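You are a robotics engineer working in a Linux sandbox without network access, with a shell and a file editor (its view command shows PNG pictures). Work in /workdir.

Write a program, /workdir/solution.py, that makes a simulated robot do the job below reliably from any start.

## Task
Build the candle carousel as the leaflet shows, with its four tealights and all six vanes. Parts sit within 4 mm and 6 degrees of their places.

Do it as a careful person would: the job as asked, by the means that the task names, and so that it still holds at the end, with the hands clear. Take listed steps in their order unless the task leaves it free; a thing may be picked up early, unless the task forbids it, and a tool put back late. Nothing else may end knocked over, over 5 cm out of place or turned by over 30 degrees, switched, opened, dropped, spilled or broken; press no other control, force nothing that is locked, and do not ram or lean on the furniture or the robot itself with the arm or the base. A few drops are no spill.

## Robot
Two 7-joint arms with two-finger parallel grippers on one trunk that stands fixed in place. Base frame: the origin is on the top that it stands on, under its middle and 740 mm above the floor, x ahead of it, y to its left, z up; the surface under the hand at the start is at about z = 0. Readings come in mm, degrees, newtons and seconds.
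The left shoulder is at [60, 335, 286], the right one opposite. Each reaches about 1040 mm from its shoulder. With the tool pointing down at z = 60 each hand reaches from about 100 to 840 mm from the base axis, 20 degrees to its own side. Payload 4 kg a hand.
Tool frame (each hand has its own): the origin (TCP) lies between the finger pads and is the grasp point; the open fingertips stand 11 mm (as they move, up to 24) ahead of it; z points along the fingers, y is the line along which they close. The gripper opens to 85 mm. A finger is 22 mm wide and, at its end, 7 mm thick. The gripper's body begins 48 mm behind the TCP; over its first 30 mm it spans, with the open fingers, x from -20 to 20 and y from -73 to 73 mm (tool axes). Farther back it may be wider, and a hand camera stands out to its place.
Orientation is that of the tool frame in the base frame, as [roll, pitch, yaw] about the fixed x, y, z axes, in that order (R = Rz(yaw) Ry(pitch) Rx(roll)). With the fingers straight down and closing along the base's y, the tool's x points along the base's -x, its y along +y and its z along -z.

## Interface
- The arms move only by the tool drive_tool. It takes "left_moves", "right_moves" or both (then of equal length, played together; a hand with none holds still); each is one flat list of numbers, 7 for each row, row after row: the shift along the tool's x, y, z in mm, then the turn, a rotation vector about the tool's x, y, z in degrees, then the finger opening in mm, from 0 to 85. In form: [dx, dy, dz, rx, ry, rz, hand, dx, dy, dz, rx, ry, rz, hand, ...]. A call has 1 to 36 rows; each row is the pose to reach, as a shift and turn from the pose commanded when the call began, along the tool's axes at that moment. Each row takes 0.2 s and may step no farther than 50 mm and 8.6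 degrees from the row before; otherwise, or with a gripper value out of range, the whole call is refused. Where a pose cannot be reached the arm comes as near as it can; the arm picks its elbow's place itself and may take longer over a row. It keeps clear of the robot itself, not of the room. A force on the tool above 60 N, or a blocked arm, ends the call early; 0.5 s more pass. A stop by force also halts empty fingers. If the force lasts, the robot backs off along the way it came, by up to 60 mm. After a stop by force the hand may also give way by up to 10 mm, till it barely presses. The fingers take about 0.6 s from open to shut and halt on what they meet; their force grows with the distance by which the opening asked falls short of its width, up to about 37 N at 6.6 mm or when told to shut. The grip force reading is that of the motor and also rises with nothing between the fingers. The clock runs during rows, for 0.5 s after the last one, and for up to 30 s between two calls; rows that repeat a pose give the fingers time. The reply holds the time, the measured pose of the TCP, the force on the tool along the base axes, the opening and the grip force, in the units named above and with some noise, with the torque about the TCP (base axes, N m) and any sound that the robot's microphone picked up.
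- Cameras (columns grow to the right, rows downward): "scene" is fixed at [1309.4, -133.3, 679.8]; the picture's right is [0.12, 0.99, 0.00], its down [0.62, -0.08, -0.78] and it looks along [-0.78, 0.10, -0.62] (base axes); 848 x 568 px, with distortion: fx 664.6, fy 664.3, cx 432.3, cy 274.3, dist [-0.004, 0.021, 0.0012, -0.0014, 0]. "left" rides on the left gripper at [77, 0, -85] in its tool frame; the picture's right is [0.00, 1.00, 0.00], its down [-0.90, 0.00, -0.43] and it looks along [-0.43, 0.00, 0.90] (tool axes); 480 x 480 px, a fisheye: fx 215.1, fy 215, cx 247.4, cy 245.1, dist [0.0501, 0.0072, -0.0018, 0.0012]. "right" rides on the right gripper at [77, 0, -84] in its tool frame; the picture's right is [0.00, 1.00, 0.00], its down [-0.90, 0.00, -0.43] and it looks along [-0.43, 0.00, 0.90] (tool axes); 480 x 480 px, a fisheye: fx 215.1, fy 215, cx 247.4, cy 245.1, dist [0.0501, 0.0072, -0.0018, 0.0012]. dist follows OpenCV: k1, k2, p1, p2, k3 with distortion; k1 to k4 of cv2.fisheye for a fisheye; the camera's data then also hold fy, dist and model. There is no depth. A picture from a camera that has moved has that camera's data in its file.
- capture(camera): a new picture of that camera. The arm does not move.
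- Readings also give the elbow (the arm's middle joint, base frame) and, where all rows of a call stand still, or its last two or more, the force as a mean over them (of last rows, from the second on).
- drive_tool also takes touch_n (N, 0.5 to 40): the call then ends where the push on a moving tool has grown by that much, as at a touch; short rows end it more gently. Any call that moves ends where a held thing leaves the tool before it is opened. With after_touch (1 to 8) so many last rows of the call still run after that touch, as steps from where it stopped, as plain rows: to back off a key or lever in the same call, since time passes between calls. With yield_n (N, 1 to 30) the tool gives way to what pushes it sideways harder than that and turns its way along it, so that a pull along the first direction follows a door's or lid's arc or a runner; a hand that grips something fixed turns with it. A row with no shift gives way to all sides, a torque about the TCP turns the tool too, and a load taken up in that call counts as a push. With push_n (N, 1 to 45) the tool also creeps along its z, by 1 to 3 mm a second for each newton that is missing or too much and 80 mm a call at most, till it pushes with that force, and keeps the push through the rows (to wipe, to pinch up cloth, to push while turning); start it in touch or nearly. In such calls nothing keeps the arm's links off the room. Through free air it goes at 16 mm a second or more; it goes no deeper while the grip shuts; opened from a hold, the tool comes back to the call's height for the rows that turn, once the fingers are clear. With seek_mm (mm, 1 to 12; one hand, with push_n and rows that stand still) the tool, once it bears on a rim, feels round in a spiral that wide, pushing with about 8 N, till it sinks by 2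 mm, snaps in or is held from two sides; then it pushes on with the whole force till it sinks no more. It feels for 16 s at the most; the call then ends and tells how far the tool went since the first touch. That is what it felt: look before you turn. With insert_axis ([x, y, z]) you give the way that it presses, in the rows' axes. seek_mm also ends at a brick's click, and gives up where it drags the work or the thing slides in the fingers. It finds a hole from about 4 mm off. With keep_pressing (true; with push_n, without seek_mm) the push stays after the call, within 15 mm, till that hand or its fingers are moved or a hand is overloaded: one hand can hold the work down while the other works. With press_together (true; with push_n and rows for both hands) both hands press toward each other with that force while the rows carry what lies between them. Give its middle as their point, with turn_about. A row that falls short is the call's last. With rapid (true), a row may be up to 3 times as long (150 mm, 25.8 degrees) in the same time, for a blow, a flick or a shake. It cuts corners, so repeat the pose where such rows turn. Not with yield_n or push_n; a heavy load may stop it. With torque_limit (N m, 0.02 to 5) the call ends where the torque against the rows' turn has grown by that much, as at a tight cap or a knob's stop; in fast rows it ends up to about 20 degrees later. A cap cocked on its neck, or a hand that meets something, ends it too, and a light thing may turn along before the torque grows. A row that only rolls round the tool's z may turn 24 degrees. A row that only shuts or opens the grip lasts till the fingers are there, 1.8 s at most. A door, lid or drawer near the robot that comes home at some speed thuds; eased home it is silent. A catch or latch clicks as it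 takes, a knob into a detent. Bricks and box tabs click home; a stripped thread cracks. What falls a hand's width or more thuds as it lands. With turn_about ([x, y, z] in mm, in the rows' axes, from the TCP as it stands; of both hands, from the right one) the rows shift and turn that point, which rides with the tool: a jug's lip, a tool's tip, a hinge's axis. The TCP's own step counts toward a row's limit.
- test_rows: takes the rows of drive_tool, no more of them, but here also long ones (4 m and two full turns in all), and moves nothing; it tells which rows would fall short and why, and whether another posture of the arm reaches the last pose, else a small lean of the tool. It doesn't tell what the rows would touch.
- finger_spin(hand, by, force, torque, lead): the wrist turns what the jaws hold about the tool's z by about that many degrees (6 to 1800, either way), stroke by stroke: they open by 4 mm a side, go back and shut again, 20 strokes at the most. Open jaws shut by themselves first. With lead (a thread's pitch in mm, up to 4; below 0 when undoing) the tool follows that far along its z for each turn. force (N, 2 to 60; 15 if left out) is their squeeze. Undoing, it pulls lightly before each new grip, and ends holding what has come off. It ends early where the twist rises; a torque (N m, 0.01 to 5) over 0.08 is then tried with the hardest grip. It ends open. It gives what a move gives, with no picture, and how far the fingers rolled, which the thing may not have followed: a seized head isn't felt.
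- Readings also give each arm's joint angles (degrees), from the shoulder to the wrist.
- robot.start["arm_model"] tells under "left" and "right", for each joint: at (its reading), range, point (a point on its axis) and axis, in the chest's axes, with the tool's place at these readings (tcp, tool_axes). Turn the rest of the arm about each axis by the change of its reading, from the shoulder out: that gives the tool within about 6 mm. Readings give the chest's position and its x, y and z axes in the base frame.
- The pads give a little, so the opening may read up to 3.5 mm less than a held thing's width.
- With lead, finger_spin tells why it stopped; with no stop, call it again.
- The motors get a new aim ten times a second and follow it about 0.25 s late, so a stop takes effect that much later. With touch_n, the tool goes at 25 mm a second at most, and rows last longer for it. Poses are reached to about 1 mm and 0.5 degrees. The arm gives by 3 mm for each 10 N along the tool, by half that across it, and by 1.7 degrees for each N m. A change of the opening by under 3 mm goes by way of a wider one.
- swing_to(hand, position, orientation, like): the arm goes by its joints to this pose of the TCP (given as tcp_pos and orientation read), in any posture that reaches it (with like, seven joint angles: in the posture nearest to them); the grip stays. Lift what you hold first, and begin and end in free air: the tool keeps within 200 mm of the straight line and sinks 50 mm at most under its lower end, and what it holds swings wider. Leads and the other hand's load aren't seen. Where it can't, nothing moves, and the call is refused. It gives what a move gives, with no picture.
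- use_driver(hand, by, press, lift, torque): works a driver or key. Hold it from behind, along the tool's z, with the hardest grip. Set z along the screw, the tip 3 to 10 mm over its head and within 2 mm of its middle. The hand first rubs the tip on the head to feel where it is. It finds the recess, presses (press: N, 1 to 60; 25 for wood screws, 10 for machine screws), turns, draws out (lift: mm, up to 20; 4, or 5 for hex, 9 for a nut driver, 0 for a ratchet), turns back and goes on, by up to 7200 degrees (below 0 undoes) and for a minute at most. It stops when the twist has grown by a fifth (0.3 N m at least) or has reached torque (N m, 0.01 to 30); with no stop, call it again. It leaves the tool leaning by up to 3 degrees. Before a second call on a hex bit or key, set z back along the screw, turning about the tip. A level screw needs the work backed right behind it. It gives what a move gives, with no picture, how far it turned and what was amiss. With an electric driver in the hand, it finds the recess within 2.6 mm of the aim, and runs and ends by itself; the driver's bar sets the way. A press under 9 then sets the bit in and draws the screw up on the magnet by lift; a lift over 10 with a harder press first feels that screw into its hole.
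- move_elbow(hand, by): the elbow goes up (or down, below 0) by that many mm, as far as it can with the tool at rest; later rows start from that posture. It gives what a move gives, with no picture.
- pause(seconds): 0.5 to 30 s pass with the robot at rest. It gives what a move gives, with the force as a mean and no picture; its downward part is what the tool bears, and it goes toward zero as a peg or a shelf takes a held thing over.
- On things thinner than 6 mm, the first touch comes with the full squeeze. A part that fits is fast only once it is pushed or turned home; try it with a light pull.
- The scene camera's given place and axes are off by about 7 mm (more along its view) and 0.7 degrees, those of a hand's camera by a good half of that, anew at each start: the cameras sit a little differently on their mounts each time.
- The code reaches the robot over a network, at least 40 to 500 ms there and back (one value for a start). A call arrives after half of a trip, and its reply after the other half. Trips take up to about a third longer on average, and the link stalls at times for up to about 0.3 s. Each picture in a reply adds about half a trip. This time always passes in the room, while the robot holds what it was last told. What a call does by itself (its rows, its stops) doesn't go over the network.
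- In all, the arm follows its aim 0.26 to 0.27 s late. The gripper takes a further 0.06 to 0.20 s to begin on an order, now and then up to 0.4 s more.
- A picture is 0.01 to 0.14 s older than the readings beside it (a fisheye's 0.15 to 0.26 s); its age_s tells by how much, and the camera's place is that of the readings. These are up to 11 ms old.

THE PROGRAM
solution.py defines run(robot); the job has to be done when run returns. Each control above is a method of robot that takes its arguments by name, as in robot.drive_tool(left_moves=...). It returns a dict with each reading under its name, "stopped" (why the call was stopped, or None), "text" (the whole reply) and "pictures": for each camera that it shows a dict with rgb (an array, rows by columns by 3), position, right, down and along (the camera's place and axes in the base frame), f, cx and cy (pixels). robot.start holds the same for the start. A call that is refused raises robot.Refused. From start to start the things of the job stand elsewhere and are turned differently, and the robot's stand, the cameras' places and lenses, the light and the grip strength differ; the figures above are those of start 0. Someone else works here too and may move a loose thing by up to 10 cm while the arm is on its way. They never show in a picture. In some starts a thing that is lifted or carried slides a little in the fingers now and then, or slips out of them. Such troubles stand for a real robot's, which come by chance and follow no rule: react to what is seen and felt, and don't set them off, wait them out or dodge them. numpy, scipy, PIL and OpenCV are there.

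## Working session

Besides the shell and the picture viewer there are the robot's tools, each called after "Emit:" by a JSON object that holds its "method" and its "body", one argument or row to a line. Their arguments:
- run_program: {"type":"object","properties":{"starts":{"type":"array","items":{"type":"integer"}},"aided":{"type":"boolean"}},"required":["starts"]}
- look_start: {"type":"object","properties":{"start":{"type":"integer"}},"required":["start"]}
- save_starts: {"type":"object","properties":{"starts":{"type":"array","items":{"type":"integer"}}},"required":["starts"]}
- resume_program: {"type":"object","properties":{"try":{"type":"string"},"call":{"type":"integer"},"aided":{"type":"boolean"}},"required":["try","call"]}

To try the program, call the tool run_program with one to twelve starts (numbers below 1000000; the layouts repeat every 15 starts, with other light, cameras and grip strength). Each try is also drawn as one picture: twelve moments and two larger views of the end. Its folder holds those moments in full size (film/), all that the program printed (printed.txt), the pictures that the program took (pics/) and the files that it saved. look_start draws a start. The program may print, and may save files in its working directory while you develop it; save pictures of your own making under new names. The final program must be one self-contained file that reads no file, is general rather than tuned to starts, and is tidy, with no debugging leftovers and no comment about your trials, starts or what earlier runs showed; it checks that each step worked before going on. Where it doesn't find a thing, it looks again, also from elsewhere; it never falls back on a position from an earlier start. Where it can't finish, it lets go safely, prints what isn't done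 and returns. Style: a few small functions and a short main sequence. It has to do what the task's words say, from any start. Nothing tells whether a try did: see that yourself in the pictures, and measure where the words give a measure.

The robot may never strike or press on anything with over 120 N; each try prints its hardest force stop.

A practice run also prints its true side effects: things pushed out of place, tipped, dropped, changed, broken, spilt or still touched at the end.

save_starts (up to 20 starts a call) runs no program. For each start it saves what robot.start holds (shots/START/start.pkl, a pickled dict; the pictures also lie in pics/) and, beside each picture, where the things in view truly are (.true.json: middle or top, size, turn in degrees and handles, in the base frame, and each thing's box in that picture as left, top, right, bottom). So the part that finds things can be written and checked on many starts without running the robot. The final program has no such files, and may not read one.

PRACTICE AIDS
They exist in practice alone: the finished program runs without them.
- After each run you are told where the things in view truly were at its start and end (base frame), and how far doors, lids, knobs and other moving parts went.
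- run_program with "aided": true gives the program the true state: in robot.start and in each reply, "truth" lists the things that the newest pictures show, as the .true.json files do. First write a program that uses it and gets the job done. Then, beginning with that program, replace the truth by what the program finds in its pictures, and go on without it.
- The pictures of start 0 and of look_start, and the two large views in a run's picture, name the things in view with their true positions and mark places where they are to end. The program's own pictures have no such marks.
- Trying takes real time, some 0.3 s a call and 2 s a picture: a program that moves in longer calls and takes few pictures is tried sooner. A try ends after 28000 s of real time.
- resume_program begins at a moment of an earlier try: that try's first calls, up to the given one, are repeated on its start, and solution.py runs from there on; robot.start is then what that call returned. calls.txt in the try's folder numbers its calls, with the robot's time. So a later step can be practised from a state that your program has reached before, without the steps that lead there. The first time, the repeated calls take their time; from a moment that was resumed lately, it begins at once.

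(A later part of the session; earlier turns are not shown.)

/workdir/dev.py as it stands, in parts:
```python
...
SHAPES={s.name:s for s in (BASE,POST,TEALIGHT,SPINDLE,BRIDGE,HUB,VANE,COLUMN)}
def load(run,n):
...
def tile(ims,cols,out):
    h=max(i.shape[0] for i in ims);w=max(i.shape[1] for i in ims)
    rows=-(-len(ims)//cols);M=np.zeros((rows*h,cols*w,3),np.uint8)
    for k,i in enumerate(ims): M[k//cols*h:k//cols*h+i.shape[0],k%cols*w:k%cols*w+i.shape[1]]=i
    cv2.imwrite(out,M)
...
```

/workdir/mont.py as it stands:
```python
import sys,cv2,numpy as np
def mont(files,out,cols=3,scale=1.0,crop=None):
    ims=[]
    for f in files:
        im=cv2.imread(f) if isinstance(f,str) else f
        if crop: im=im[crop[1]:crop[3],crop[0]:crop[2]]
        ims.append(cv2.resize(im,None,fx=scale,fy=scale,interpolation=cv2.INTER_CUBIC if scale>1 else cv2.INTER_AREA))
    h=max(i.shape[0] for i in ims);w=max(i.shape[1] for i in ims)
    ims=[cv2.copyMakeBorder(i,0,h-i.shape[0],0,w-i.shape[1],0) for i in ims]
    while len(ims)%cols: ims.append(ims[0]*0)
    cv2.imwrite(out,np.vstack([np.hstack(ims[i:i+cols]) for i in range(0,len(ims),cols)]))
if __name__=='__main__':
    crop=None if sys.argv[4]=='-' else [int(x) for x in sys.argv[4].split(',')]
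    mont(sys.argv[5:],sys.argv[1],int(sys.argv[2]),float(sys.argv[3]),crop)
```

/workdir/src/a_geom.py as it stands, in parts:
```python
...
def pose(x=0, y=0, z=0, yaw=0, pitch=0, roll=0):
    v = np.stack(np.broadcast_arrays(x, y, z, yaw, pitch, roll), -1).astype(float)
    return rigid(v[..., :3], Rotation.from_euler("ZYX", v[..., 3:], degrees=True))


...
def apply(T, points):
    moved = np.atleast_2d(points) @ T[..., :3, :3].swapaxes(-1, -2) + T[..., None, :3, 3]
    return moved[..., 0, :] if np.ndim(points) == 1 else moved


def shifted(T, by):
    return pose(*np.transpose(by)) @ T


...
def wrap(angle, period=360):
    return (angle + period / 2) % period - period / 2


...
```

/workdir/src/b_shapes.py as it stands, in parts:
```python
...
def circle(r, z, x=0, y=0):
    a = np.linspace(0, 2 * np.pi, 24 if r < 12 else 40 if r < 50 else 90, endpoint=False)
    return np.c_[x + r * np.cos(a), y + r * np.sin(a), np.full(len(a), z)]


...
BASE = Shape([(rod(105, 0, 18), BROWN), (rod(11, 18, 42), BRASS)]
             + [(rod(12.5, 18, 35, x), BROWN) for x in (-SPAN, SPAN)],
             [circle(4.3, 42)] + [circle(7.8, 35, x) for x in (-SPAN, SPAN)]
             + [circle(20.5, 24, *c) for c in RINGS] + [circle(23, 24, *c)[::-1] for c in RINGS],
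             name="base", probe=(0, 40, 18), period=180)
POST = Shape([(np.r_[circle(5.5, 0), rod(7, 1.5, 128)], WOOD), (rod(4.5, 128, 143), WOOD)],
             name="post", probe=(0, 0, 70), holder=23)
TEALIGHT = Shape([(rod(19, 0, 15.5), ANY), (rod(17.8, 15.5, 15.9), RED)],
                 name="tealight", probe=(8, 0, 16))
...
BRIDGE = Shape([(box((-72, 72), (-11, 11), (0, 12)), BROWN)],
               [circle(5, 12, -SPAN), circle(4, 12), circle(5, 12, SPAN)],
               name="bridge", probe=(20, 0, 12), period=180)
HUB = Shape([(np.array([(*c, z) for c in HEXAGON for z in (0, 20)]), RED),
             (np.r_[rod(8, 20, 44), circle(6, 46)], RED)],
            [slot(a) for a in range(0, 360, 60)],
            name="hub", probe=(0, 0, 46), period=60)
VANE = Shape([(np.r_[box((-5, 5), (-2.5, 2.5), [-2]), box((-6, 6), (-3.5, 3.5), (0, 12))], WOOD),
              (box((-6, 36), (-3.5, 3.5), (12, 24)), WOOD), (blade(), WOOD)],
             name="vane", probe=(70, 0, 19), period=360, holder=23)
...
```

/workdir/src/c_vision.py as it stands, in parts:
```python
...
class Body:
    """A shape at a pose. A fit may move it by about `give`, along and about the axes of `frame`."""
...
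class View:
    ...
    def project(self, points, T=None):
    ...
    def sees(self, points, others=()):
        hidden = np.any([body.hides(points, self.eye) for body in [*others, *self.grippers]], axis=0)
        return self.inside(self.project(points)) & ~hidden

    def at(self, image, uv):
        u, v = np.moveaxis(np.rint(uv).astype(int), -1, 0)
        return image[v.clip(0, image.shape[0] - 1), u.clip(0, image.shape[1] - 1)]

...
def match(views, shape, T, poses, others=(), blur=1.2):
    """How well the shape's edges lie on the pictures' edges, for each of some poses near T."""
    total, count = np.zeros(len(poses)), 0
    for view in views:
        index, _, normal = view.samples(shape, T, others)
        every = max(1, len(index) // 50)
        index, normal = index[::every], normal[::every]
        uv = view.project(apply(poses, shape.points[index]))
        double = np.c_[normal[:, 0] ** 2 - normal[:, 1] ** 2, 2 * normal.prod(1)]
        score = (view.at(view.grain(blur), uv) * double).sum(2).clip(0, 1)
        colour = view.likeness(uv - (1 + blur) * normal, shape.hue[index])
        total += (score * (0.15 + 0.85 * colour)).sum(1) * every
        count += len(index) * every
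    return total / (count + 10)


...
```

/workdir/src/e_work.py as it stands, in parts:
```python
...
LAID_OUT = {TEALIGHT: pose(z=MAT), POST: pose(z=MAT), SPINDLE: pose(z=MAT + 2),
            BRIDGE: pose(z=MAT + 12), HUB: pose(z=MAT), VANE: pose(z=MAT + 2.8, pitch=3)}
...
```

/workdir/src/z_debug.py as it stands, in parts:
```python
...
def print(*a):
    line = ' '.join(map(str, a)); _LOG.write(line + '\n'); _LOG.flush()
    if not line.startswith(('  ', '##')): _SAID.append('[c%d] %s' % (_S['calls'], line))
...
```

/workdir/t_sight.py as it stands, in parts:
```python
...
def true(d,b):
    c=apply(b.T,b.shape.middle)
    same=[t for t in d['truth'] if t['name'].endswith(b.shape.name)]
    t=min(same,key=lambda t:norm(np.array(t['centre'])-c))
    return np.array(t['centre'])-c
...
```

```bash
cd /workdir && cat ed.py dev.py cases.py lg.sh mock.py t_scan.py; ls runs; du -sh runs; df -h /workdir | tail -1; free -m
```

```text
def sub(p,*pairs):
    p='/workdir/src/'+p; s=open(p).read()
    for a,b in pairs:
        assert s.count(a)==1,(p,s.count(a),a); s=s.replace(a,b)
    open(p,'w').write(s)
def between(p,a,b,new):
    p='/workdir/src/'+p; s=open(p).read()
    i=s.index(a); j=s.index(b,i) if b else len(s)
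    open(p,'w').write(s[:i]+new+s[j:])
# loads the program's pieces for offline work
import glob,pickle,cv2,numpy as np
for f in sorted(glob.glob('/workdir/src/[a-y]_*.py')): exec(compile(open(f).read(),f,'exec'))
from mont import mont
np.set_printoptions(suppress=True,precision=2,linewidth=160)
def ppose(T): return '(%.2f %.2f %.2f | %.1f %.1f %.1f)'%(*T[:3,3],*Rotation.from_matrix(T[:3,:3]).as_euler('ZYX',degrees=True))
def overlay(view,bodies,others=(),sc=4,pad=10,size=None):
    pts=[]
    for b in bodies:
        i,uv,n=view.samples(b.shape,b.T,[o for o in [*bodies,*others] if o is not b])
        if len(i):
            m,q=view.edges(b.shape,i,uv,n,1.2);pts+=list(zip(uv,np.minimum(1,2*q)*(abs(m)<.9)))
    uv=np.array([p for p,_ in pts]) if pts else np.array([[0,0],[479,479]])
    x0,y0=np.maximum(uv.min(0)-pad,0).astype(int);x1,y1=np.minimum(uv.max(0)+pad,480).astype(int)
    if size: sc=size/max(x1-x0,y1-y0)
    im=cv2.resize(view.rgb[y0:y1,x0:x1,::-1].astype(np.uint8),None,fx=sc,fy=sc,interpolation=cv2.INTER_CUBIC)
    im=(255*(im/255.)**0.8).astype(np.uint8)
    for (u,v),q in pts: cv2.circle(im,(int(round((u-x0+.5)*sc-.5)),int(round((v-y0+.5)*sc-.5))),1,(0,255,0) if q>.5 else (255,0,255),-1)
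    return im

SHAPES={s.name:s for s in (BASE,POST,TEALIGHT,SPINDLE,BRIDGE,HUB,VANE,COLUMN)}
def load(run,n):
    f=glob.glob('/workdir/runs/%s/n%03d.pkl'%('%03d_*'%run if isinstance(run,int) else run,n))[0]
    d=pickle.load(open(f,'rb'));views=[]
    for lens,hand,T,gr in d['views']:
        if lens['rgb'].ndim<3: lens['rgb']=cv2.imdecode(lens['rgb'],1)
        v=View(lens,hand,np.eye(4));v.T=T;v.grippers=[Body(gripper(*a),G) for a,G in gr];views.append(v)
    d['views']=views
    d['bodies']=[Body(SHAPES[n],T,g,f) for n,T,g,f in d['bodies']]
    d['others']=[Body(SHAPES[n],T) for n,T in d['others']]
    return d
def tile(ims,cols,out):
    h=max(i.shape[0] for i in ims);w=max(i.shape[1] for i in ims)
    rows=-(-len(ims)//cols);M=np.zeros((rows*h,cols*w,3),np.uint8)
    for k,i in enumerate(ims): M[k//cols*h:k//cols*h+i.shape[0],k%cols*w:k%cols*w+i.shape[1]]=i
    cv2.imwrite(out,M)
def show(run,ns,out='v/a.png',size=500,which=slice(0,1),cols=None):
    ims=[]
    for n in ns:
        d=load(run,n)
        for v in d['views']:
            sel=d['bodies'][which]
            ims.append(overlay(v,sel,d['others']+[b for b in d['bodies'] if b not in sel],size=size,pad=16))
    tile(ims,cols or min(len(ims),3),out)
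from dev import *
def unknown(d,name):
    return [t for t in d['truth'] if t['name'].endswith(name) and all(norm(b.middle-t['centre'])>9 for b in d['others'])]
def crop(v,c,r=55,size=300):
    u=v.project(np.array(c,float)).round().astype(int)
    im=cv2.getRectSubPix(v.rgb[...,::-1].astype(np.uint8),(2*r,2*r),tuple(map(float,u)))
    return cv2.resize(im,(size,size),interpolation=cv2.INTER_CUBIC)
COLS=[Body(COLUMN,pose(*xy)) for xy in ((0,0),(60,335),(60,-335))]
# sh lg.sh run pattern [lines after] [lines before] : condensed log from the first match
f=runs/$1/log.txt; n=$(grep -n "$2" $f | head -1 | cut -d: -f1); tail -n +$((n-${4:-0})) $f | sed -E 's/ +/ /g; s/array//g; s/\[ /[/g' | grep -v "${SKIP:-^ c[0-9]\|way refused\|TEST}" | head -${3:-20} | cut -c1-${W:-230}
import dev; from dev import *
import json,sys,time
G_=vars(dev)
VERB=[0]
def note(text,*a):
    if VERB[0] and not a: print('##',text)
G_['note']=note
class Robot:
    class Refused(Exception): pass
    def __init__(s,start):
        s.start=pickle.load(open('shots/%d/start.pkl'%start,'rb'));s.r=dict(s.start);s.rows=0;s.slow=0;s.worst=[];s.strain=0
    def drive_tool(s,touch_n=None,**kw):
        (k,m),=kw.items();h=k[:-6];arm=getattr(s.b,h);m=np.reshape(m,(-1,7));assert len(m)<=36
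        P=arm.goal@twist(m[:,:6]);last=arm.goal
        for T in P:
            d=untwist(inv(last)@T);assert norm(d[:3])<=50 and norm(d[3:])<=8.6,d
            s.rows+=max(1,norm(d[:3])/5) if touch_n else 1; last=T
        if not touch_n and len(P)>6:
            for o in s.b.around()+[arm.other.body()]:
                ob=o.points[::3];cs=[clearance(T,arm.opening if not arm.load else arm.hold.width,ob) for T in P[1:]]
                if arm.load: cs=np.minimum(cs,[arm.load.shape.distance(apply(inv(T@arm.load.T),ob)) for T in P[1:]])
                if min(cs)<10: s.worst.append('%s%s %d %s row%d/%d n%d'%(h[0],arm.load.shape.name if arm.load else '',min(cs),o.shape.name or 'hand',np.argmin(cs)+1,len(P),len(s.b.fitted)))
        s.strain=max(s.strain,arm.strain(P).max())
        sp=np.unwrap(np.r_[arm.side*s.r[h+'_joint angles'][6],arm.wrist(P)[2]],period=360)[-1]
        if abs(sp)>180: s.worst.append(('spin',round(sp)))
        T=P[-1];s.r.update({h+'_tcp_pos':list(T[:3,3]),h+'_orientation':list(Rotation.from_matrix(T[:3,:3]).as_euler('xyz',degrees=True)),h+'_grip_width':m[-1,6] or s.w,h+'_elbow':arm.elbow(T),h+'_joint angles':[0]*6+[arm.side*sp],'stopped':None})
        return s.r
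    def test_rows(s,**k): return {'text':''}
    def swing_to(s,hand,like,position,orientation): s.r.update({hand+'_joint angles':like,hand+'_tcp_pos':position,hand+'_orientation':orientation}); print(np.round(position),np.round(orientation)); return s.r
    def move_elbow(s,hand,by): return {hand+'_elbow':[0,0,999]}
def _track(v,b,o=()): b.support=1;return b
_pick=pick
def pick2(bench,arm,part,hold,G): arm.robot.w=hold.width; return _pick(bench,arm,part,hold,G)
def _lower(arm,T,f,b): arm.move(T,touch_n=1);return 0
def _seek(bench,part,r):
    arm = bench.left if part.middle[1] > 0 else bench.right
    retire(bench,arm.other)
    list(itertools.islice(lookouts(bench,arm,np.array([*part.middle[:2],15]),(190,230,270,310,350)),2))
    R=min(rests(part.shape)[::3],key=lambda R:abs(tilt(R)-tilt(part.T)))
    print('   left at tilt %.0f -> rest %.0f at'%(tilt(part.T),tilt(R)),part.middle.round())
    ax=part.T[:3,2] if tilt(R)>20 and part.shape is not VANE and part.shape is not BRIDGE else part.T[:3,0]
    T=pose(yaw=bearing(ax))@R; part.T=shifted(T,(part.middle-apply(T,part.shape.middle))*[1,1,0])
    bench.lost.remove(part);bench.loose.append(part)
G_.update(rims=lambda *a:np.zeros((0,3)),track=_track,pick=pick2,lower=_lower,sight=lambda *a:None,seek=_seek)
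Arm.look=lambda s:None
def setup(start):
    r=Robot(start);b=r.b=Bench(r)
    t=json.load(open(glob.glob('shots/%d/pics/*scene*.true.json'%start)[0]));t=t if isinstance(t,list) else t['things']
    def body(x):
        sh=SHAPES[x['name'].split()[1]];T=pose(yaw=x['yaw']+30*(sh is HUB))@LAID_OUT.get(sh,pose())
        return Body(sh,shifted(T,(np.array(x['centre'])-apply(T,sh.middle))*[1,1,0]))
    B=[body(x) for x in t]
    G_['find']=lambda v,shape,*a,**k:[x for x in B if x.shape is shape]
    def cal(bench,arm):
        G_['refine']=lambda views,bodies,**k:(setattr(bodies[0],'support',1),{arm.name:np.eye(4)})[1]
        class V: T=np.eye(4)
        Arm.look=lambda s:V()
        T=bench.base.T; calibrate0(bench,arm); bench.base.T=T; return True
    G_['calibrate']=cal
    dev.survey(b)
    return r,b
calibrate0=calibrate
if __name__=='__main__':
    VERB[0]=len(sys.argv)==2
    for st in map(int,sys.argv[1:]):
        t=time.time();r,b=setup(st);n=len(b.loose);r0=r.rows
        for step in STEPS:
            for _ in range(COUNTS[step.shape]):
                if any(x.shape is step.shape for x in b.loose): dev.install(b,step)
        for a in b.arms: retire(b,a)
        print(st,n,len(b.fitted),'rows',round(r0),round(r.rows),'strain %.0f'%r.strain,r.worst,'%.0fs'%(time.time()-t))
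from dev import *
import sys,time,json
def truth(start):
    t=json.load(open(glob.glob('shots/%d/pics/*scene*.true.json'%(start%15))[0]));return t if isinstance(t,list) else t['things']
for run in sys.argv[1:]:
    st=int(run.split('start')[1]);tr=truth(st)
    cols=[Body(COLUMN,pose(*xy)) for xy in ((0,0),(60,335),(60,-335))]
    for f in sorted(glob.glob('runs/%s/n0[01]*.pkl'%run)):
        n=int(f[-7:-4]);d=load(run,n)
        if d['text']!='scan' or not d['bodies']: continue
        sh=d['bodies'][0].shape;t=time.time()
        pt=(700,-220) if sh in (TEALIGHT,VANE) else (250,220)
        fs=find(d['views'],sh,[LAID_OUT[sh]],pt,260,d['others']+cols,COUNTS[sh]+2,0.4)
        print(run,n,sh.name,'%.0fs'%(time.time()-t),end=' ')
        for b in fs:
            c=min((np.array(x['centre'])-b.middle for x in tr if x['name'].endswith(sh.name)),key=norm)
            print('%.2f%s'%(b.support,c.round()if norm(c)<15 else 'X'),end=' ')
        print()
002_start0
003_start0
004_start0
005_start0
006_start0
007_start0
008_start0
008_start1
009_start1
010_start1
011_start1
011_start2
011_start3
011_start4
011_start5
011_start6
012_start9
013_start1
013_start14
013_start2
013_start3
013_start4
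013_start5
013_start6
013_start9
014_start1
014_start14
014_start2
014_start9
015_start1
015_start14
015_start2
015_start9
016_start10
016_start13
016_start14
016_start2
016_start3
016_start5
016_start7
016_start8
1.3G	runs
/dev/vda        252G  2.7G   79G   4% /
               total        used        free      shared  buff/cache   available
Mem:            3984         355        3548          13         306        3629
Swap:              0           0           0
```

View /workdir/start0/pics/000_scene.png

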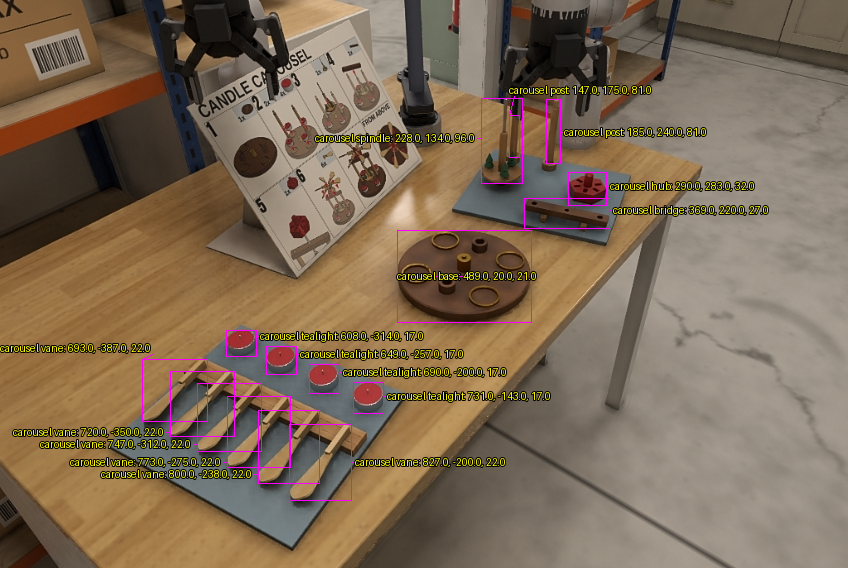

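```bash
cd /workdir && sed -i 's/rests(part.shape)\[::3\]/rests(part.shape)/' mock.py && (time python3 t_scan.py 016_start2 016_start8 016_start13 016_start10 > m1.txt 2>&1 &) ; time python3 t_scan.py 016_start3 016_start5 016_start7 016_start14 > m2.txt 2>&1; sleep 5; cat m1.txt m2.txt
```

```text
016_start3 3 hub 6s 0.94[ 1. -1.  0.] 
016_start3 4 bridge 20s 0.90[ 2. -0.  0.] 
016_start3 5 spindle 13s 0.85[ 1. -1.  0.] 
016_start3 6 post 10s 0.80[ 1. -0.  1.] 0.75[ 2. -1.  0.] 0.50X 
016_start3 8 tealight 7s 0.98[ 0. -0.  0.] 0.95[ 1. -0.  0.] 0.94[ 0. -2.  0.] 0.93[ 1. -1.  0.] 
016_start3 9 vane 35s 0.91[ 3. -1.  0.] 0.89[ 3. -1.  0.] 0.88[ 2. -2.  1.] 0.87[ 2. -2.  0.] 0.87[ 2. -1.  0.] 0.83[ 2. -2.  0.] 0.61X 0.61X 
016_start5 3 hub 7s 0.97[ 0.  1. -0.] 
016_start5 4 bridge 18s 0.95[-0.  1.  0.] 0.44X 
016_start5 5 spindle 13s 0.92[-0.  1.  0.] 0.41X 
016_start5 6 post 11s 0.92[-0.  2.  1.] 0.82[-1.  2.  1.] 0.40X 
016_start5 8 tealight 7s 0.97[0. 0. 0.] 0.96[0. 0. 0.] 0.94[-1. -0.  0.] 0.94[0. 1. 0.] 
016_start5 9 vane 34s 0.95[1. 1. 1.] 0.91[1. 0. 0.] 0.91[ 2. -0.  0.] 0.88[ 1. -1.  0.] 0.87[ 1. -1.  0.] 0.86[ 2. -0.  0.] 0.67X 0.64X 
016_start7 3 hub 5s 0.96[-2.  1.  0.] 
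016_start7 4 bridge 14s 0.91[-0.  0. -0.] 
016_start7 5 spindle 11s 0.85[-1.  1.  0.] 
016_start7 6 post 11s 0.77[-1.  2.  1.] 0.72[-1.  1.  1.] 
016_start7 8 tealight 9s 0.96[ 0.  1. -0.] 0.93[ 0. -0.  0.] 0.92[ 0.  1. -0.] 0.87[-1. -0.  0.] 
016_start7 9 vane 37s 0.92[ 1. -0.  0.] 0.91[1. 0. 0.] 0.90[ 1. -0.  0.] 0.87[ 1. -1.  0.] 0.85[ 0. -1.  0.] 0.82[ 0. -1.  0.] 0.61X 0.53X 
016_start14 3 hub 4s 0.97[ 1. -0.  0.] 
016_start14 4 bridge 13s 0.91[1. 0. 0.] 
016_start14 5 spindle 11s 0.88[ 2. -1.  0.] 
016_start14 6 post 10s 0.86[ 0. -1.  1.] 0.83[-1. -2.  0.] 0.47X 
016_start14 8 tealight 7s 0.99[ 0. -1. -0.] 0.99[ 1. -1. -0.] 0.97[ 1. -1.  0.] 0.95[ 0. -0.  0.] 
016_start14 9 vane 33s 0.63X 0.62X 0.59X 0.56X 
real	5m48.033s
user	5m43.286s
sys	0m2.700s
```

```bash
cd /workdir && sleep 20; cat m1.txt; grep -n "scan" runs/016_start14/log.txt | cut -c1-700
```

```text
016_start2 3 hub 7s 0.97[-0. -0. -0.] 
016_start2 4 bridge 15s 0.94[-1. -0. -0.] 
016_start2 5 spindle 12s 0.91[-1. -0.  0.] 
016_start2 6 post 12s 0.88[-1.  0.  0.] 0.77[-1. -1.  1.] 
016_start2 8 tealight 8s 0.98[-0.  0.  0.] 0.97[1. 0. 1.] 0.97[0. 0. 0.] 0.95[0. 0. 0.] 
016_start2 9 vane 39s 0.95[ 1. -1.  0.] 0.94[ 1. -1.  0.] 0.90[ 1. -1.  0.] 0.89[ 1. -1.  0.] 0.88[ 0. -1.  0.] 0.87[ 1. -1.  0.] 0.69X 0.63X 
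016_start8 3 hub 7s 0.96[ 1. -0.  0.] 
016_start8 4 bridge 20s 0.91[ 2. -0. -0.] 
016_start8 5 spindle 12s 0.89[ 1. -0.  0.] 
016_start8 6 post 11s 0.85[ 1. -0.  1.] 0.72[ 1. -1.  1.] 
016_start8 8 tealight 8s 0.98[ 0. -1. -0.] 0.97[-0. -1.  0.] 0.97[ 0. -0. -0.] 0.93[-0. -0. -0.] 
016_start8 9 vane 33s 0.95[ 1. -2.  0.] 0.94[ 1. -1.  0.] 0.94[ 2. -2.  1.] 0.92[ 1. -3.  0.] 0.89[ 0. -3.  0.] 0.88[ 1. -2.  0.] 0.69X 0.66X 
016_start13 3 hub 7s 0.96[1. 0. 0.] 
016_start13 4 bridge 13s 0.92[ 2.  0. -0.] 0.43X 
016_start13 5 spindle 11s 0.87[1. 0. 0.] 0.42X 0.40X 
016_start13 6 post 10s 0.89[1. 0. 0.] 0.81[1. 1. 1.] 0.48X 0.45X 
016_start13 8 tealight 8s 0.91[ 0.  1. -0.] 0.90[0. 1. 0.] 0.89[ 0.  1. -0.] 0.85[1. 1. 0.] 
016_start13 9 vane 36s 0.92[2. 0. 0.] 0.89[ 2. -1.  0.] 0.89[2. 0. 0.] 0.86[2. 0. 0.] 0.84[ 2. -1.  0.] 0.80[ 2. -1.  0.] 0.57X 0.57X 
016_start10 3 hub 7s 0.96[0. 1. 0.] 
016_start10 4 bridge 17s 0.92[0. 0. 0.] 
016_start10 5 spindle 12s 0.86[-1.  2. -0.] 0.42X 
016_start10 6 post 11s 0.86[0. 1. 1.] 0.83[-1.  2.  1.] 0.40X 
016_start10 8 tealight 7s 0.93[1. 1. 0.] 0.93[0. 1. 0.] 0.88[0. 1. 0.] 0.83[-1. -1.  0.] 
016_start10 9 vane 31s 0.90[ 1. -0.  0.] 0.90[1. 0. 0.] 0.83[ 1. -1.  0.] 0.83[ 2. -1.  0.] 0.79[ 1. -2.  0.] 0.79[ 1. -1.  1.] 0.58X 0.56X 
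19:## scan [n3] | hub (280.2 303.4 8.9 | 16.6 0.0 -0.1) s0.97 TRUE d[ 0.8 -0.4  0.1] y137 t0
20:## scan [n4] | bridge (342.6 224.0 21.0 | 46.9 0.0 -0.0) s0.91 TRUE d[1.4 0.  0. ] y-133 t0
21:## scan [n5] | spindle (185.4 173.3 11.0 | 0.0 -0.0 -0.0) s0.88 TRUE d[ 1.6 -1.3  0. ] y137 t0
22:## scan [n6] | post (167.6 285.4 9.3 | -0.0 0.1 0.0) s0.86 TRUE d[ 0.2 -1.4  0.2] y137 t0 | post (117.4 230.7 9.0 | -0.0 0.3 -0.2) s0.83 TRUE d[-0.7 -1.9  0.5] y137 t0
34:## scan [n8] | tealight (716.1 -184.1 9.0 | -0.0 -0.3 0.4) s0.99 TRUE d[ 1.  -0.8  0. ] y128 t0 | tealight (771.7 -140.5 9.0 | -0.0 0.0 -0.0) s0.99 TRUE d[ 0.3 -1.5  0.1] y128 t0 | tealight (661.0 -227.4 9.0 | 0.0 0.0 0.0) s0.96 TRUE d[ 1.  -0.6  0.1] y128 t0 | tealight (605.8 -271.1 9.0 | -0.0 -0.0 0.0) s0.92 TRUE d[0.2 0.1 0.1] y128 t0
35:## scan [n9] | vane (601.2 12.8 11.0 | -149.9 2.6 -0.4) s0.64 TRUE d[ 215.  -269.4    0.8] y-52 t4 | vane (411.3 -184.0 11.7 | -41.7 3.0 -0.3) s0.63 TRUE d[ 220.9 -150.1    0.4] y-52 t3 | vane (392.6 -162.7 11.6 | -46.7 3.3 0.5) s0.61 TRUE d[ 242.5 -168.3    0.8] y-52 t3 | vane (584.8 -4.0 11.9 | -155.9 3.1 -0.1) s0.60 TRUE d[ 197.7 -285.     0.3] y-52 t3 | vane (439.6 -29.2 11.3 | -20.7 2.8 0.5) s0.59 TRUE d[ 220.9 -291.2    0.7] y-52 t3 | vane (479.2 -43.4 11.5 | 1.7 3.0 -0.2) s0.57 TRUE d[ 214.2 -266.     0.6] y-52 t3
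```

```bash
cd /workdir && cat > t.py <<'E'
from cases import *
d=load('016_start14',9)
ims=[]
for v in d['views']:
    im=v.rgb[...,::-1].astype(np.uint8).copy()
    for t in d['truth']:
        if t['name'].endswith('vane'):
            u=v.project(np.array(t['centre'],float));cv2.circle(im,tuple(map(int,u)),2,(0,255,0),-1)
    ims.append(im)
tile(ims,3,'v/a.png')
print([ (t['name'],t['centre'],t['yaw']) for t in d['truth']])
E
python3 t.py
```

```text
[('carousel base', [485.0, 74.0, 21.0], 129.0), ('carousel vane', [848.0, -223.0, 22.0], -52.0), ('carousel vane', [812.0, -252.0, 22.0], -52.0), ('carousel vane', [776.0, -280.0, 22.0], -52.0), ('carousel vane', [740.0, -308.0, 22.0], -52.0), ('carousel vane', [704.0, -337.0, 22.0], -52.0), ('carousel vane', [667.0, -365.0, 22.0], -52.0), ('carousel tealight', [772.0, -142.0, 17.0], 128.0), ('carousel tealight', [717.0, -185.0, 17.0], 128.0), ('carousel tealight', [662.0, -228.0, 17.0], 128.0), ('carousel tealight', [606.0, -271.0, 17.0], 128.0), ('carousel post', [117.0, 229.0, 81.0], 137.0), ('carousel post', [168.0, 284.0, 81.0], 137.0), ('carousel spindle', [187.0, 172.0, 96.0], 137.0), ('carousel bridge', [344.0, 224.0, 27.0], -133.0), ('carousel hub', [281.0, 303.0, 32.0], 137.0)]
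```

View /workdir/v/a.png

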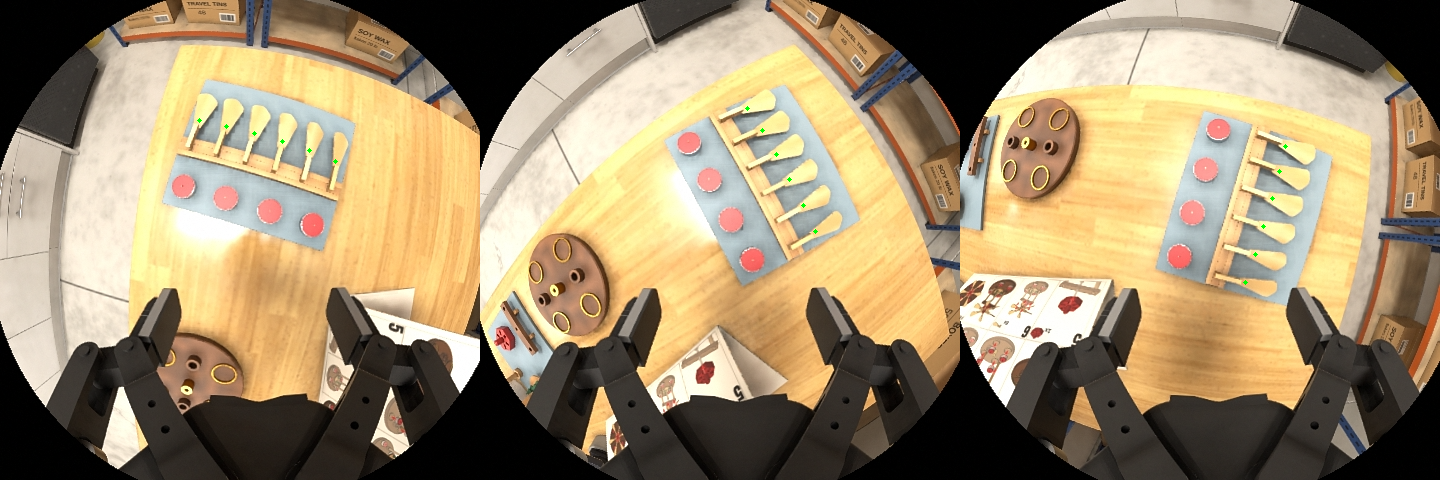

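```bash
cd /workdir && cat > t.py <<'E'
from cases import *
import json
def truth(start):
    t=json.load(open(glob.glob('shots/%d/pics/*scene*.true.json'%(start%15))[0]));return t if isinstance(t,list) else t['things']
def body(x):
    sh=SHAPES[x['name'].split()[1]];T=pose(yaw=x['yaw']+30*(sh is HUB))@LAID_OUT.get(sh,pose())
    return Body(sh,shifted(T,(np.array(x['centre'])-apply(T,sh.middle))*[1,1,0]))
for run in sorted(glob.glob('runs/01[56]*'))+['runs/013_start4','runs/013_start6']:
    run=run[5:];st=int(run.split('start')[1]);B=[body(x) for x in truth(st)];done=set();out=run
    for f in sorted(glob.glob('runs/%s/n0[01]*.pkl'%run)):
        n=int(f[-7:-4]);d=load(run,n)
        if d['text']!='scan' or d['views'][0].hand in done: continue
        h=d['views'][0].hand;done.add(h)
        for sh in ((VANE,TEALIGHT,BASE) if h=='right' else (POST,BRIDGE,HUB,BASE)):
            px=[]
            for v in d['views']:
                for b in B:
                    if b.shape is sh:
                        p=apply(b.T,np.array([sh.probe]))
                        if v.sees(p)[0]: px.append(v.at(v.rgb,v.project(p))[0])
            if px:
                m=np.median(px,0);hsv=cv2.cvtColor((m/255).astype(np.float32)[None,None],cv2.COLOR_RGB2HSV)[0,0]
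                out+=' %s h%d s%d v%d'%(sh.name[:3],wrap(hsv[0]),100*hsv[1],255*hsv[2])
        out+=' |'
    print(out)
E
python3 t.py; ls shots | wc -l
```

```text
015_start1 pos h27 s57 v112 bri h23 s39 v148 hub h4 s64 v196 bas h22 s51 v131 | van h33 s46 v229 tea h1 s61 v221 bas h21 s45 v149 |
015_start14 pos h28 s54 v108 bri h22 s32 v143 hub h2 s64 v182 bas h23 s40 v124 | van h52 s35 v255 tea h2 s44 v255 bas h22 s42 v201 |
015_start2 pos h27 s49 v127 bri h22 s31 v147 hub h2 s59 v202 bas h23 s48 v135 |
015_start9 pos h27 s58 v103 bri h22 s37 v135 hub h2 s67 v176 bas h20 s45 v120 | van h34 s44 v208 tea h0 s58 v205 bas h21 s43 v128 |
016_start10 pos h27 s53 v120 bri h23 s36 v156 hub h3 s66 v201 bas h22 s45 v140 | van h34 s45 v197 tea h1 s57 v194 bas h21 s41 v125 |
016_start13 pos h30 s54 v108 bri h23 s35 v136 hub h4 s65 v177 bas h22 s49 v111 | van h35 s47 v199 tea h2 s58 v189 bas h22 s47 v125 |
016_start14 pos h28 s54 v109 bri h22 s33 v142 hub h2 s64 v184 bas h23 s40 v123 | van h52 s35 v255 tea h2 s44 v254 bas h22 s41 v199 |
016_start2 pos h27 s49 v128 bri h22 s32 v148 hub h2 s59 v203 bas h23 s48 v134 | van h33 s47 v222 tea h2 s60 v223 bas h22 s48 v135 |
016_start3 pos h28 s61 v99 bri h24 s41 v139 hub h3 s64 v189 bas h23 s53 v114 | van h34 s48 v209 tea h2 s56 v205 bas h23 s46 v132 |
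016_start5 pos h28 s58 v91 bri h22 s38 v134 hub h2 s66 v171 bas h22 s48 v116 | van h36 s43 v202 tea h0 s54 v201 bas h23 s43 v126 |
016_start7 pos h28 s50 v108 bri h21 s33 v125 hub h1 s53 v181 bas h22 s49 v108 | van h36 s43 v191 tea h0 s58 v184 bas h24 s41 v118 |
016_start8 pos h24 s50 v123 bri h19 s35 v144 hub h1 s56 v198 bas h21 s49 v124 | van h36 s45 v192 tea h1 s55 v195 bas h23 s44 v125 |
013_start4
013_start6
15
```

Emit:
{"method": "save_starts", "body": {
  "starts": [29,44,59,100,101,102,103,104,105,106,107,108,109,110,111,112,113,114,115,116]
}}

```text
shots/29: start.pkl, pics/000_scene.true.json, pics/000_right.true.json, pics/000_left.true.json
shots/44: start.pkl, pics/000_scene.true.json, pics/000_right.true.json, pics/000_left.true.json
shots/59: start.pkl, pics/000_scene.true.json, pics/000_right.true.json, pics/000_left.true.json
shots/100: start.pkl, pics/000_scene.true.json, pics/000_right.true.json, pics/000_left.true.json
shots/101: start.pkl, pics/000_scene.true.json, pics/000_right.true.json, pics/000_left.true.json
shots/102: start.pkl, pics/000_scene.true.json, pics/000_right.true.json, pics/000_left.true.json
shots/103: start.pkl, pics/000_scene.true.json, pics/000_right.true.json, pics/000_left.true.json
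shots/104: start.pkl, pics/000_scene.true.json, pics/000_right.true.json, pics/000_left.true.json
shots/105: start.pkl, pics/000_scene.true.json, pics/000_right.true.json, pics/000_left.true.json
shots/106: start.pkl, pics/000_scene.true.json, pics/000_right.true.json, pics/000_left.true.json
shots/107: start.pkl, pics/000_scene.true.json, pics/000_right.true.json, pics/000_left.true.json
shots/108: start.pkl, pics/000_scene.true.json, pics/000_right.true.json, pics/000_left.true.json
shots/109: start.pkl, pics/000_scene.true.json, pics/000_right.true.json, pics/000_left.true.json
shots/110: start.pkl, pics/000_scene.true.json, pics/000_right.true.json, pics/000_left.true.json
shots/111: start.pkl, pics/000_scene.true.json, pics/000_right.true.json, pics/000_left.true.json
shots/112: start.pkl, pics/000_scene.true.json, pics/000_right.true.json, pics/000_left.true.json
shots/113: start.pkl, pics/000_scene.true.json, pics/000_right.true.json, pics/000_left.true.json
shots/114: start.pkl, pics/000_scene.true.json, pics/000_right.true.json, pics/000_left.true.json
shots/115: start.pkl, pics/000_scene.true.json, pics/000_right.true.json, pics/000_left.true.json
shots/116: start.pkl, pics/000_scene.true.json, pics/000_right.true.json, pics/000_left.true.json
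```

```bash
cd /workdir && cat > t.py <<'E'
from dev import *
ims=[]
for s in sorted(map(int,[p.split('/')[1] for p in glob.glob('shots/*')])):
    d=pickle.load(open('shots/%d/start.pkl'%s,'rb'));o='%3d'%s
    for h in ('left','right'):
        im=np.asarray(d['pictures'][h]['rgb'])
        g=im[420:460,200:280].reshape(-1,3).mean(0)
        m=im[60:280,100:380].reshape(-1,3).mean(0)
        o+=' | grip %s mid %s clip %.2f'%(g.round(),m.round(),(im[...,0]>252).mean())
        if s>14: ims.append(cv2.putText(cv2.resize(im[...,::-1],(200,200),interpolation=cv2.INTER_AREA),str(s),(2,14),0,.5,(255,255,255)))
    print(o)
tile(ims,8,'v/a.png')
E
python3 t.py
```

```text
  0 | grip [33. 30. 26.] mid [154. 133. 109.] clip 0.01 | grip [28. 27. 24.] mid [194. 172. 136.] clip 0.02
  1 | grip [27. 23. 20.] mid [158. 134. 106.] clip 0.01 | grip [29. 25. 20.] mid [190. 159. 124.] clip 0.03
  2 | grip [30. 27. 25.] mid [166. 147. 124.] clip 0.01 | grip [35. 29. 24.] mid [183. 149. 112.] clip 0.01
  3 | grip [26. 22. 18.] mid [152. 128.  99.] clip 0.00 | grip [29. 25. 21.] mid [198. 162. 120.] clip 0.02
  4 | grip [26. 23. 19.] mid [142. 124. 100.] clip 0.00 | grip [21. 20. 18.] mid [155. 142. 118.] clip 0.00
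  5 | grip [25. 22. 19.] mid [134. 113.  87.] clip 0.00 | grip [21. 19. 16.] mid [158. 136. 108.] clip 0.00
  6 | grip [32. 27. 23.] mid [177. 150. 119.] clip 0.02 | grip [26. 23. 19.] mid [165. 138. 105.] clip 0.00
  7 | grip [24. 22. 19.] mid [128. 114.  97.] clip 0.00 | grip [24. 21. 19.] mid [151. 129. 103.] clip 0.00
  8 | grip [26. 22. 18.] mid [164. 141. 118.] clip 0.02 | grip [25. 22. 19.] mid [177. 153. 123.] clip 0.01
  9 | grip [24. 21. 18.] mid [154. 129. 103.] clip 0.00 | grip [25. 22. 19.] mid [153. 128. 101.] clip 0.00
 10 | grip [38. 34. 29.] mid [184. 161. 134.] clip 0.03 | grip [21. 18. 15.] mid [156. 132. 106.] clip 0.00
 11 | grip [27. 25. 21.] mid [156. 144. 123.] clip 0.00 | grip [29. 25. 21.] mid [209. 175. 133.] clip 0.09
 12 | grip [31. 28. 24.] mid [151. 130. 105.] clip 0.00 | grip [28. 25. 22.] mid [193. 164. 128.] clip 0.04
 13 | grip [27. 24. 20.] mid [143. 126. 101.] clip 0.00 | grip [23. 20. 16.] mid [155. 130.  98.] clip 0.00
 14 | grip [27. 25. 23.] mid [154. 136. 110.] clip 0.00 | grip [47. 37. 27.] mid [229. 208. 157.] clip 0.40
 29 | grip [23. 20. 16.] mid [147. 122.  94.] clip 0.00 | grip [32. 26. 21.] mid [200. 164. 122.] clip 0.03
 44 | grip [26. 24. 20.] mid [164. 141. 112.] clip 0.00 | grip [29. 25. 21.] mid [196. 165. 123.] clip 0.01
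 59 | grip [28. 26. 22.] mid [157. 140. 113.] clip 0.00 | grip [28. 24. 21.] mid [196. 162. 122.] clip 0.01
100 | grip [26. 22. 18.] mid [150. 126. 100.] clip 0.00 | grip [24. 21. 17.] mid [175. 148. 115.] clip 0.01
101 | grip [27. 24. 21.] mid [130. 114.  95.] clip 0.00 | grip [28. 25. 22.] mid [199. 170. 133.] clip 0.04
102 | grip [32. 30. 27.] mid [169. 154. 130.] clip 0.02 | grip [22. 20. 17.] mid [168. 143. 112.] clip 0.00
103 | grip [30. 23. 18.] mid [161. 127.  98.] clip 0.00 | grip [29. 22. 17.] mid [211. 166. 117.] clip 0.06
104 | grip [29. 26. 23.] mid [143. 123. 101.] clip 0.00 | grip [25. 24. 20.] mid [158. 139. 108.] clip 0.00
105 | grip [29. 26. 22.] mid [186. 163. 133.] clip 0.03 | grip [28. 24. 20.] mid [195. 161. 121.] clip 0.02
106 | grip [29. 24. 20.] mid [154. 126.  98.] clip 0.00 | grip [35. 32. 28.] mid [194. 166. 131.] clip 0.04
107 | grip [32. 28. 24.] mid [167. 145. 115.] clip 0.02 | grip [28. 26. 21.] mid [173. 152. 119.] clip 0.00
108 | grip [25. 23. 19.] mid [162. 141. 110.] clip 0.01 | grip [29. 24. 18.] mid [205. 169. 119.] clip 0.02
109 | grip [20. 18. 16.] mid [130. 115.  97.] clip 0.00 | grip [25. 22. 20.] mid [158. 139. 113.] clip 0.00
110 | grip [24. 23. 20.] mid [145. 129. 106.] clip 0.00 | grip [29. 25. 22.] mid [182. 155. 122.] clip 0.02
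111 | grip [22. 19. 15.] mid [140. 121.  95.] clip 0.00 | grip [19. 17. 14.] mid [154. 130.  99.] clip 0.00
112 | grip [32. 28. 23.] mid [175. 153. 126.] clip 0.02 | grip [35. 31. 26.] mid [189. 160. 126.] clip 0.03
113 | grip [28. 24. 19.] mid [143. 123. 100.] clip 0.00 | grip [19. 16. 13.] mid [154. 131. 102.] clip 0.00
114 | grip [32. 28. 24.] mid [176. 146. 111.] clip 0.02 | grip [30. 21. 12.] mid [181. 140.  96.] clip 0.02
115 | grip [33. 29. 24.] mid [154. 132. 104.] clip 0.00 | grip [23. 20. 17.] mid [163. 140. 110.] clip 0.00
116 | grip [25. 24. 21.] mid [132. 119.  99.] clip 0.00 | grip [27. 25. 21.] mid [175. 151. 118.] clip 0.01
```

View /workdir/v/a.png

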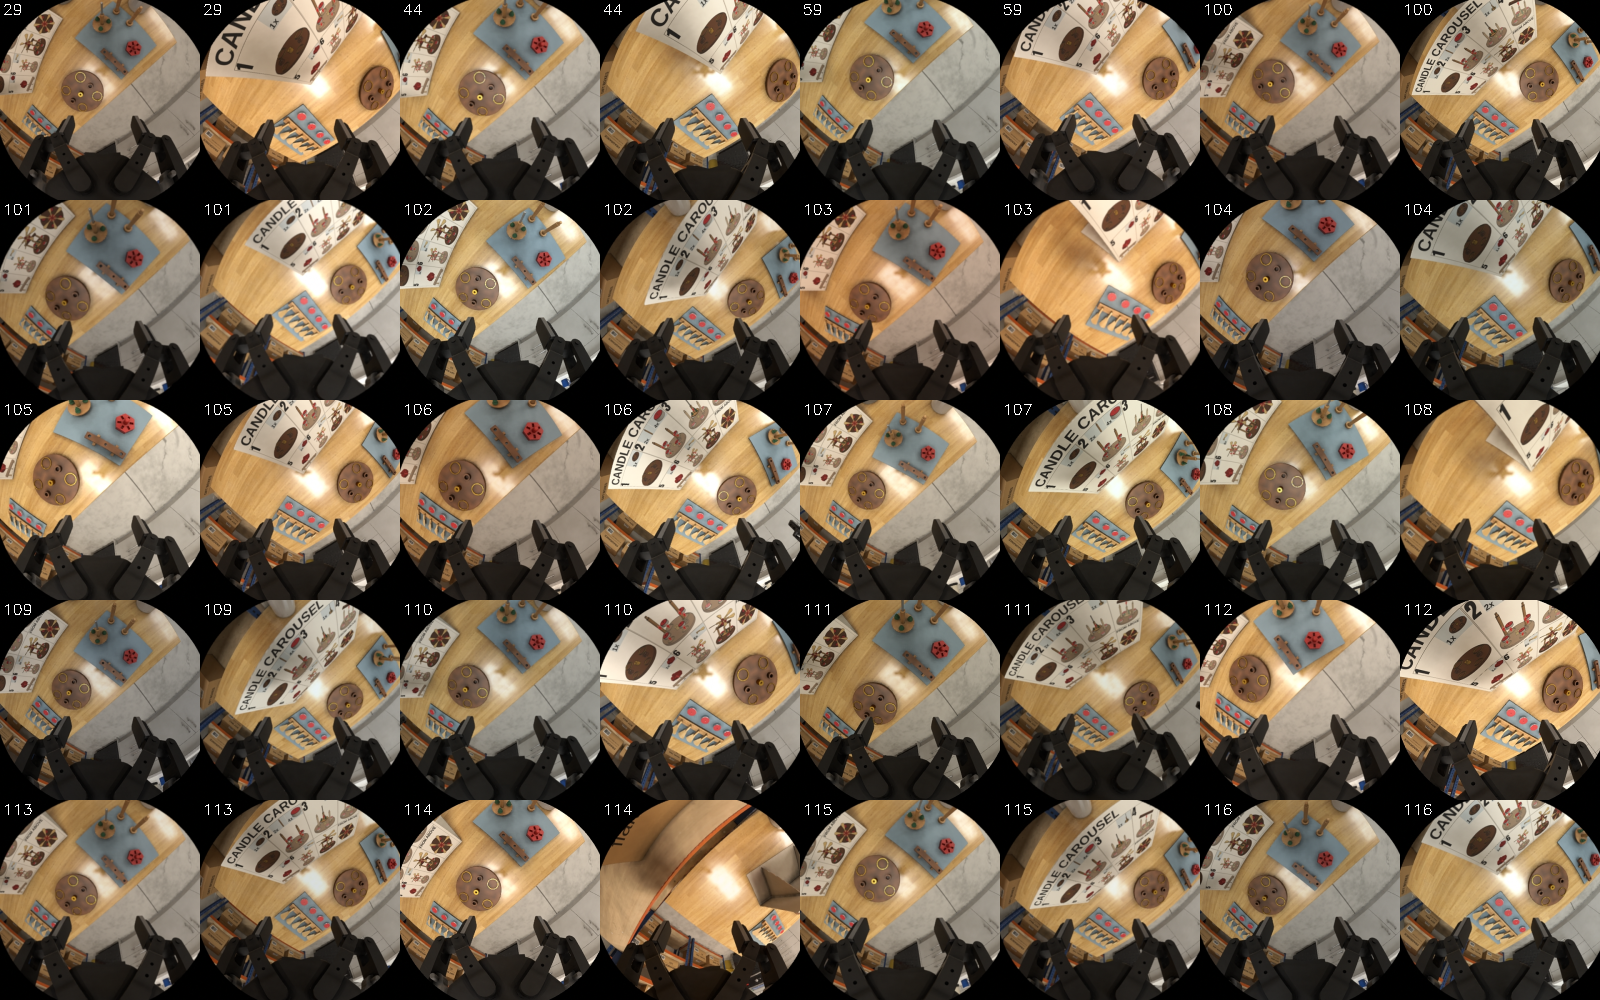

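```bash
cd /workdir && cat > t.py <<'E'
from dev import *
for s in sorted(map(int,[p.split('/')[1] for p in glob.glob('shots/*')])):
    d=pickle.load(open('shots/%d/start.pkl'%s,'rb'));o='%3d'%s
    for h in ('left','right'):
        o+=' | %s %s j%s'%(np.round(d[h+'_tcp_pos']).astype(int),np.round(d[h+'_orientation']).astype(int) if abs(abs(d[h+'_orientation'][2])-180)>2 else '',np.round(d[h+'_joint angles']).astype(int))
    print(' '.join(o.split()))
E
python3 t.py
```

```text
0 | [435 148 256] j[ -2 22 -38 94 14 69 140] | [ 466 -279 323] j[-32 23 -57 86 19 82 154]
1 | [433 155 314] j[ 2 17 -32 87 9 78 146] | [ 415 -198 351] j[-28 20 -67 87 18 85 141]
2 | [433 154 340] j[ 0 17 -35 83 10 82 145] | [ 392 -240 339] j[128 -31 80 97 30 89 129]
3 | [432 158 342] j[ -1 17 -36 83 10 83 146] | [ 475 -265 298] j[-37 37 -80 88 36 86 136]
4 | [430 164 331] j[ 3 15 -28 86 7 80 149] | [ 411 -206 349] j[-29 18 -66 88 16 84 143]
5 | [440 133 271] j[ 0 23 -40 90 15 72 138] | [ 478 -258 289] j[-35 38 -80 88 38 85 135]
6 | [432 158 351] j[ -7 18 -44 82 12 85 143] | [ 475 -265 267] j[-36 38 -78 92 38 81 135]
7 | [429 165 291] j[ -1 17 -33 92 10 74 146] | [ 490 -235 312] j[-26 30 -63 82 27 84 143]
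8 | [442 128 336] j[ 2 21 -38 80 12 83 141] | [ 386 -249 324] j[126 -31 79 101 30 86 129]
9 | [434 152 328] j[ -5 19 -43 85 13 81 142] | [ 482 -251 258] j[-33 38 -74 91 37 79 135]
10 | [499 216 294] j[-24 35 -67 82 32 84 137] | [ 470 -272 260] j[-28 25 -52 94 21 71 152]
11 | [503 206 280] j[-18 32 -56 83 26 79 141] | [ 492 -230 318] j[-19 26 -50 81 20 82 149]
12 | [435 148 348] j[ 4 17 -29 81 8 84 146] | [ 423 -181 332] j[-18 19 -55 88 16 82 142]
13 | [431 162 280] j[ -1 18 -34 93 11 72 145] | [ 392 -241 322] j[131 -38 75 100 36 91 121]
14 | [502 209 246] j[-11 29 -41 88 19 71 147] | [ 392 -668 293] j[ -30 24 24 80 -10 78 -126]
29 | [425 176 318] j[ -5 15 -36 90 9 78 148] | [ 476 -264 243] j[-31 31 -62 95 29 72 143]
44 | [430 164 278] j[ -2 18 -34 94 11 72 145] | [ 506 -294 266] j[-32 33 -61 87 29 77 149]
59 | [498 218 309] j[-23 33 -64 80 29 85 140] | [ 503 -206 294] j[-16 30 -53 81 24 81 143]
100 | [429 166 320] j[ -5 17 -39 88 11 79 145] | [ 429 -166 343] j[-14 20 -54 84 16 84 140]
101 | [438 141 270] j[ -2 22 -40 91 15 72 139] | [ 480 -256 336] j[-32 30 -70 81 28 88 144]
102 | [443 122 316] j[ 5 21 -35 83 12 80 140] | [ 399 -229 317] j[-19 10 -42 96 7 76 156]
103 | [430 163 290] j[ 1 17 -31 92 9 73 147] | [ 526 -323 282] j[-34 36 -62 81 31 82 152]
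104 | [499 216 290] j[-19 30 -54 83 24 80 144] | [ 492 -232 286] j[-25 32 -63 85 29 80 141]
105 | [501 212 246] j[-13 30 -44 88 21 71 146] | [ 486 -245 324] j[-28 30 -66 82 27 86 144]
106 | [512 181 249] j[-12 34 -51 83 27 75 139] | [ 433 -154 327] j[ -3 18 -39 85 12 80 143]
107 | [434 151 349] j[-12 22 -55 81 18 86 137] | [ 386 -250 304] j[128 -35 78 104 34 86 124]
108 | [450 97 293] j[ 12 23 -28 83 11 77 139] | [ 490 -323 244] j[ 45 31 68 96 -30 74 -151]
109 | [440 134 341] j[ 6 19 -30 80 9 83 144] | [ 385 -252 324] j[125 -31 78 101 30 86 130]
110 | [434 151 309] j[ -5 20 -42 87 14 78 141] | [ 490 -235 250] j[-19 28 -48 90 22 71 148]
111 | [433 156 266] j[ -2 20 -37 94 13 70 142] | [ 420 -188 335] j[-22 19 -59 88 16 82 142]
112 | [501 210 275] j[-16 30 -52 84 24 77 144] | [ 469 -274 252] j[-28 26 -52 95 21 70 152]
113 | [443 124 314] j[ 2 22 -39 83 14 80 139] | [ 474 -267 342] j[-35 31 -74 81 29 90 143]
114 | [435 148 295] j[ -2 20 -39 89 13 75 142] | [ 388 -671 296] j[ -32 24 21 80 -9 78 -126]
115 | [440 133 314] j[ 6 19 -30 85 10 79 144] | [ 394 -238 334] j[129 -31 81 98 30 88 129]
116 | [430 163 319] j[ -5 18 -39 88 11 79 145] | [ 490 -235 304] j[-26 31 -63 83 28 83 142]
```

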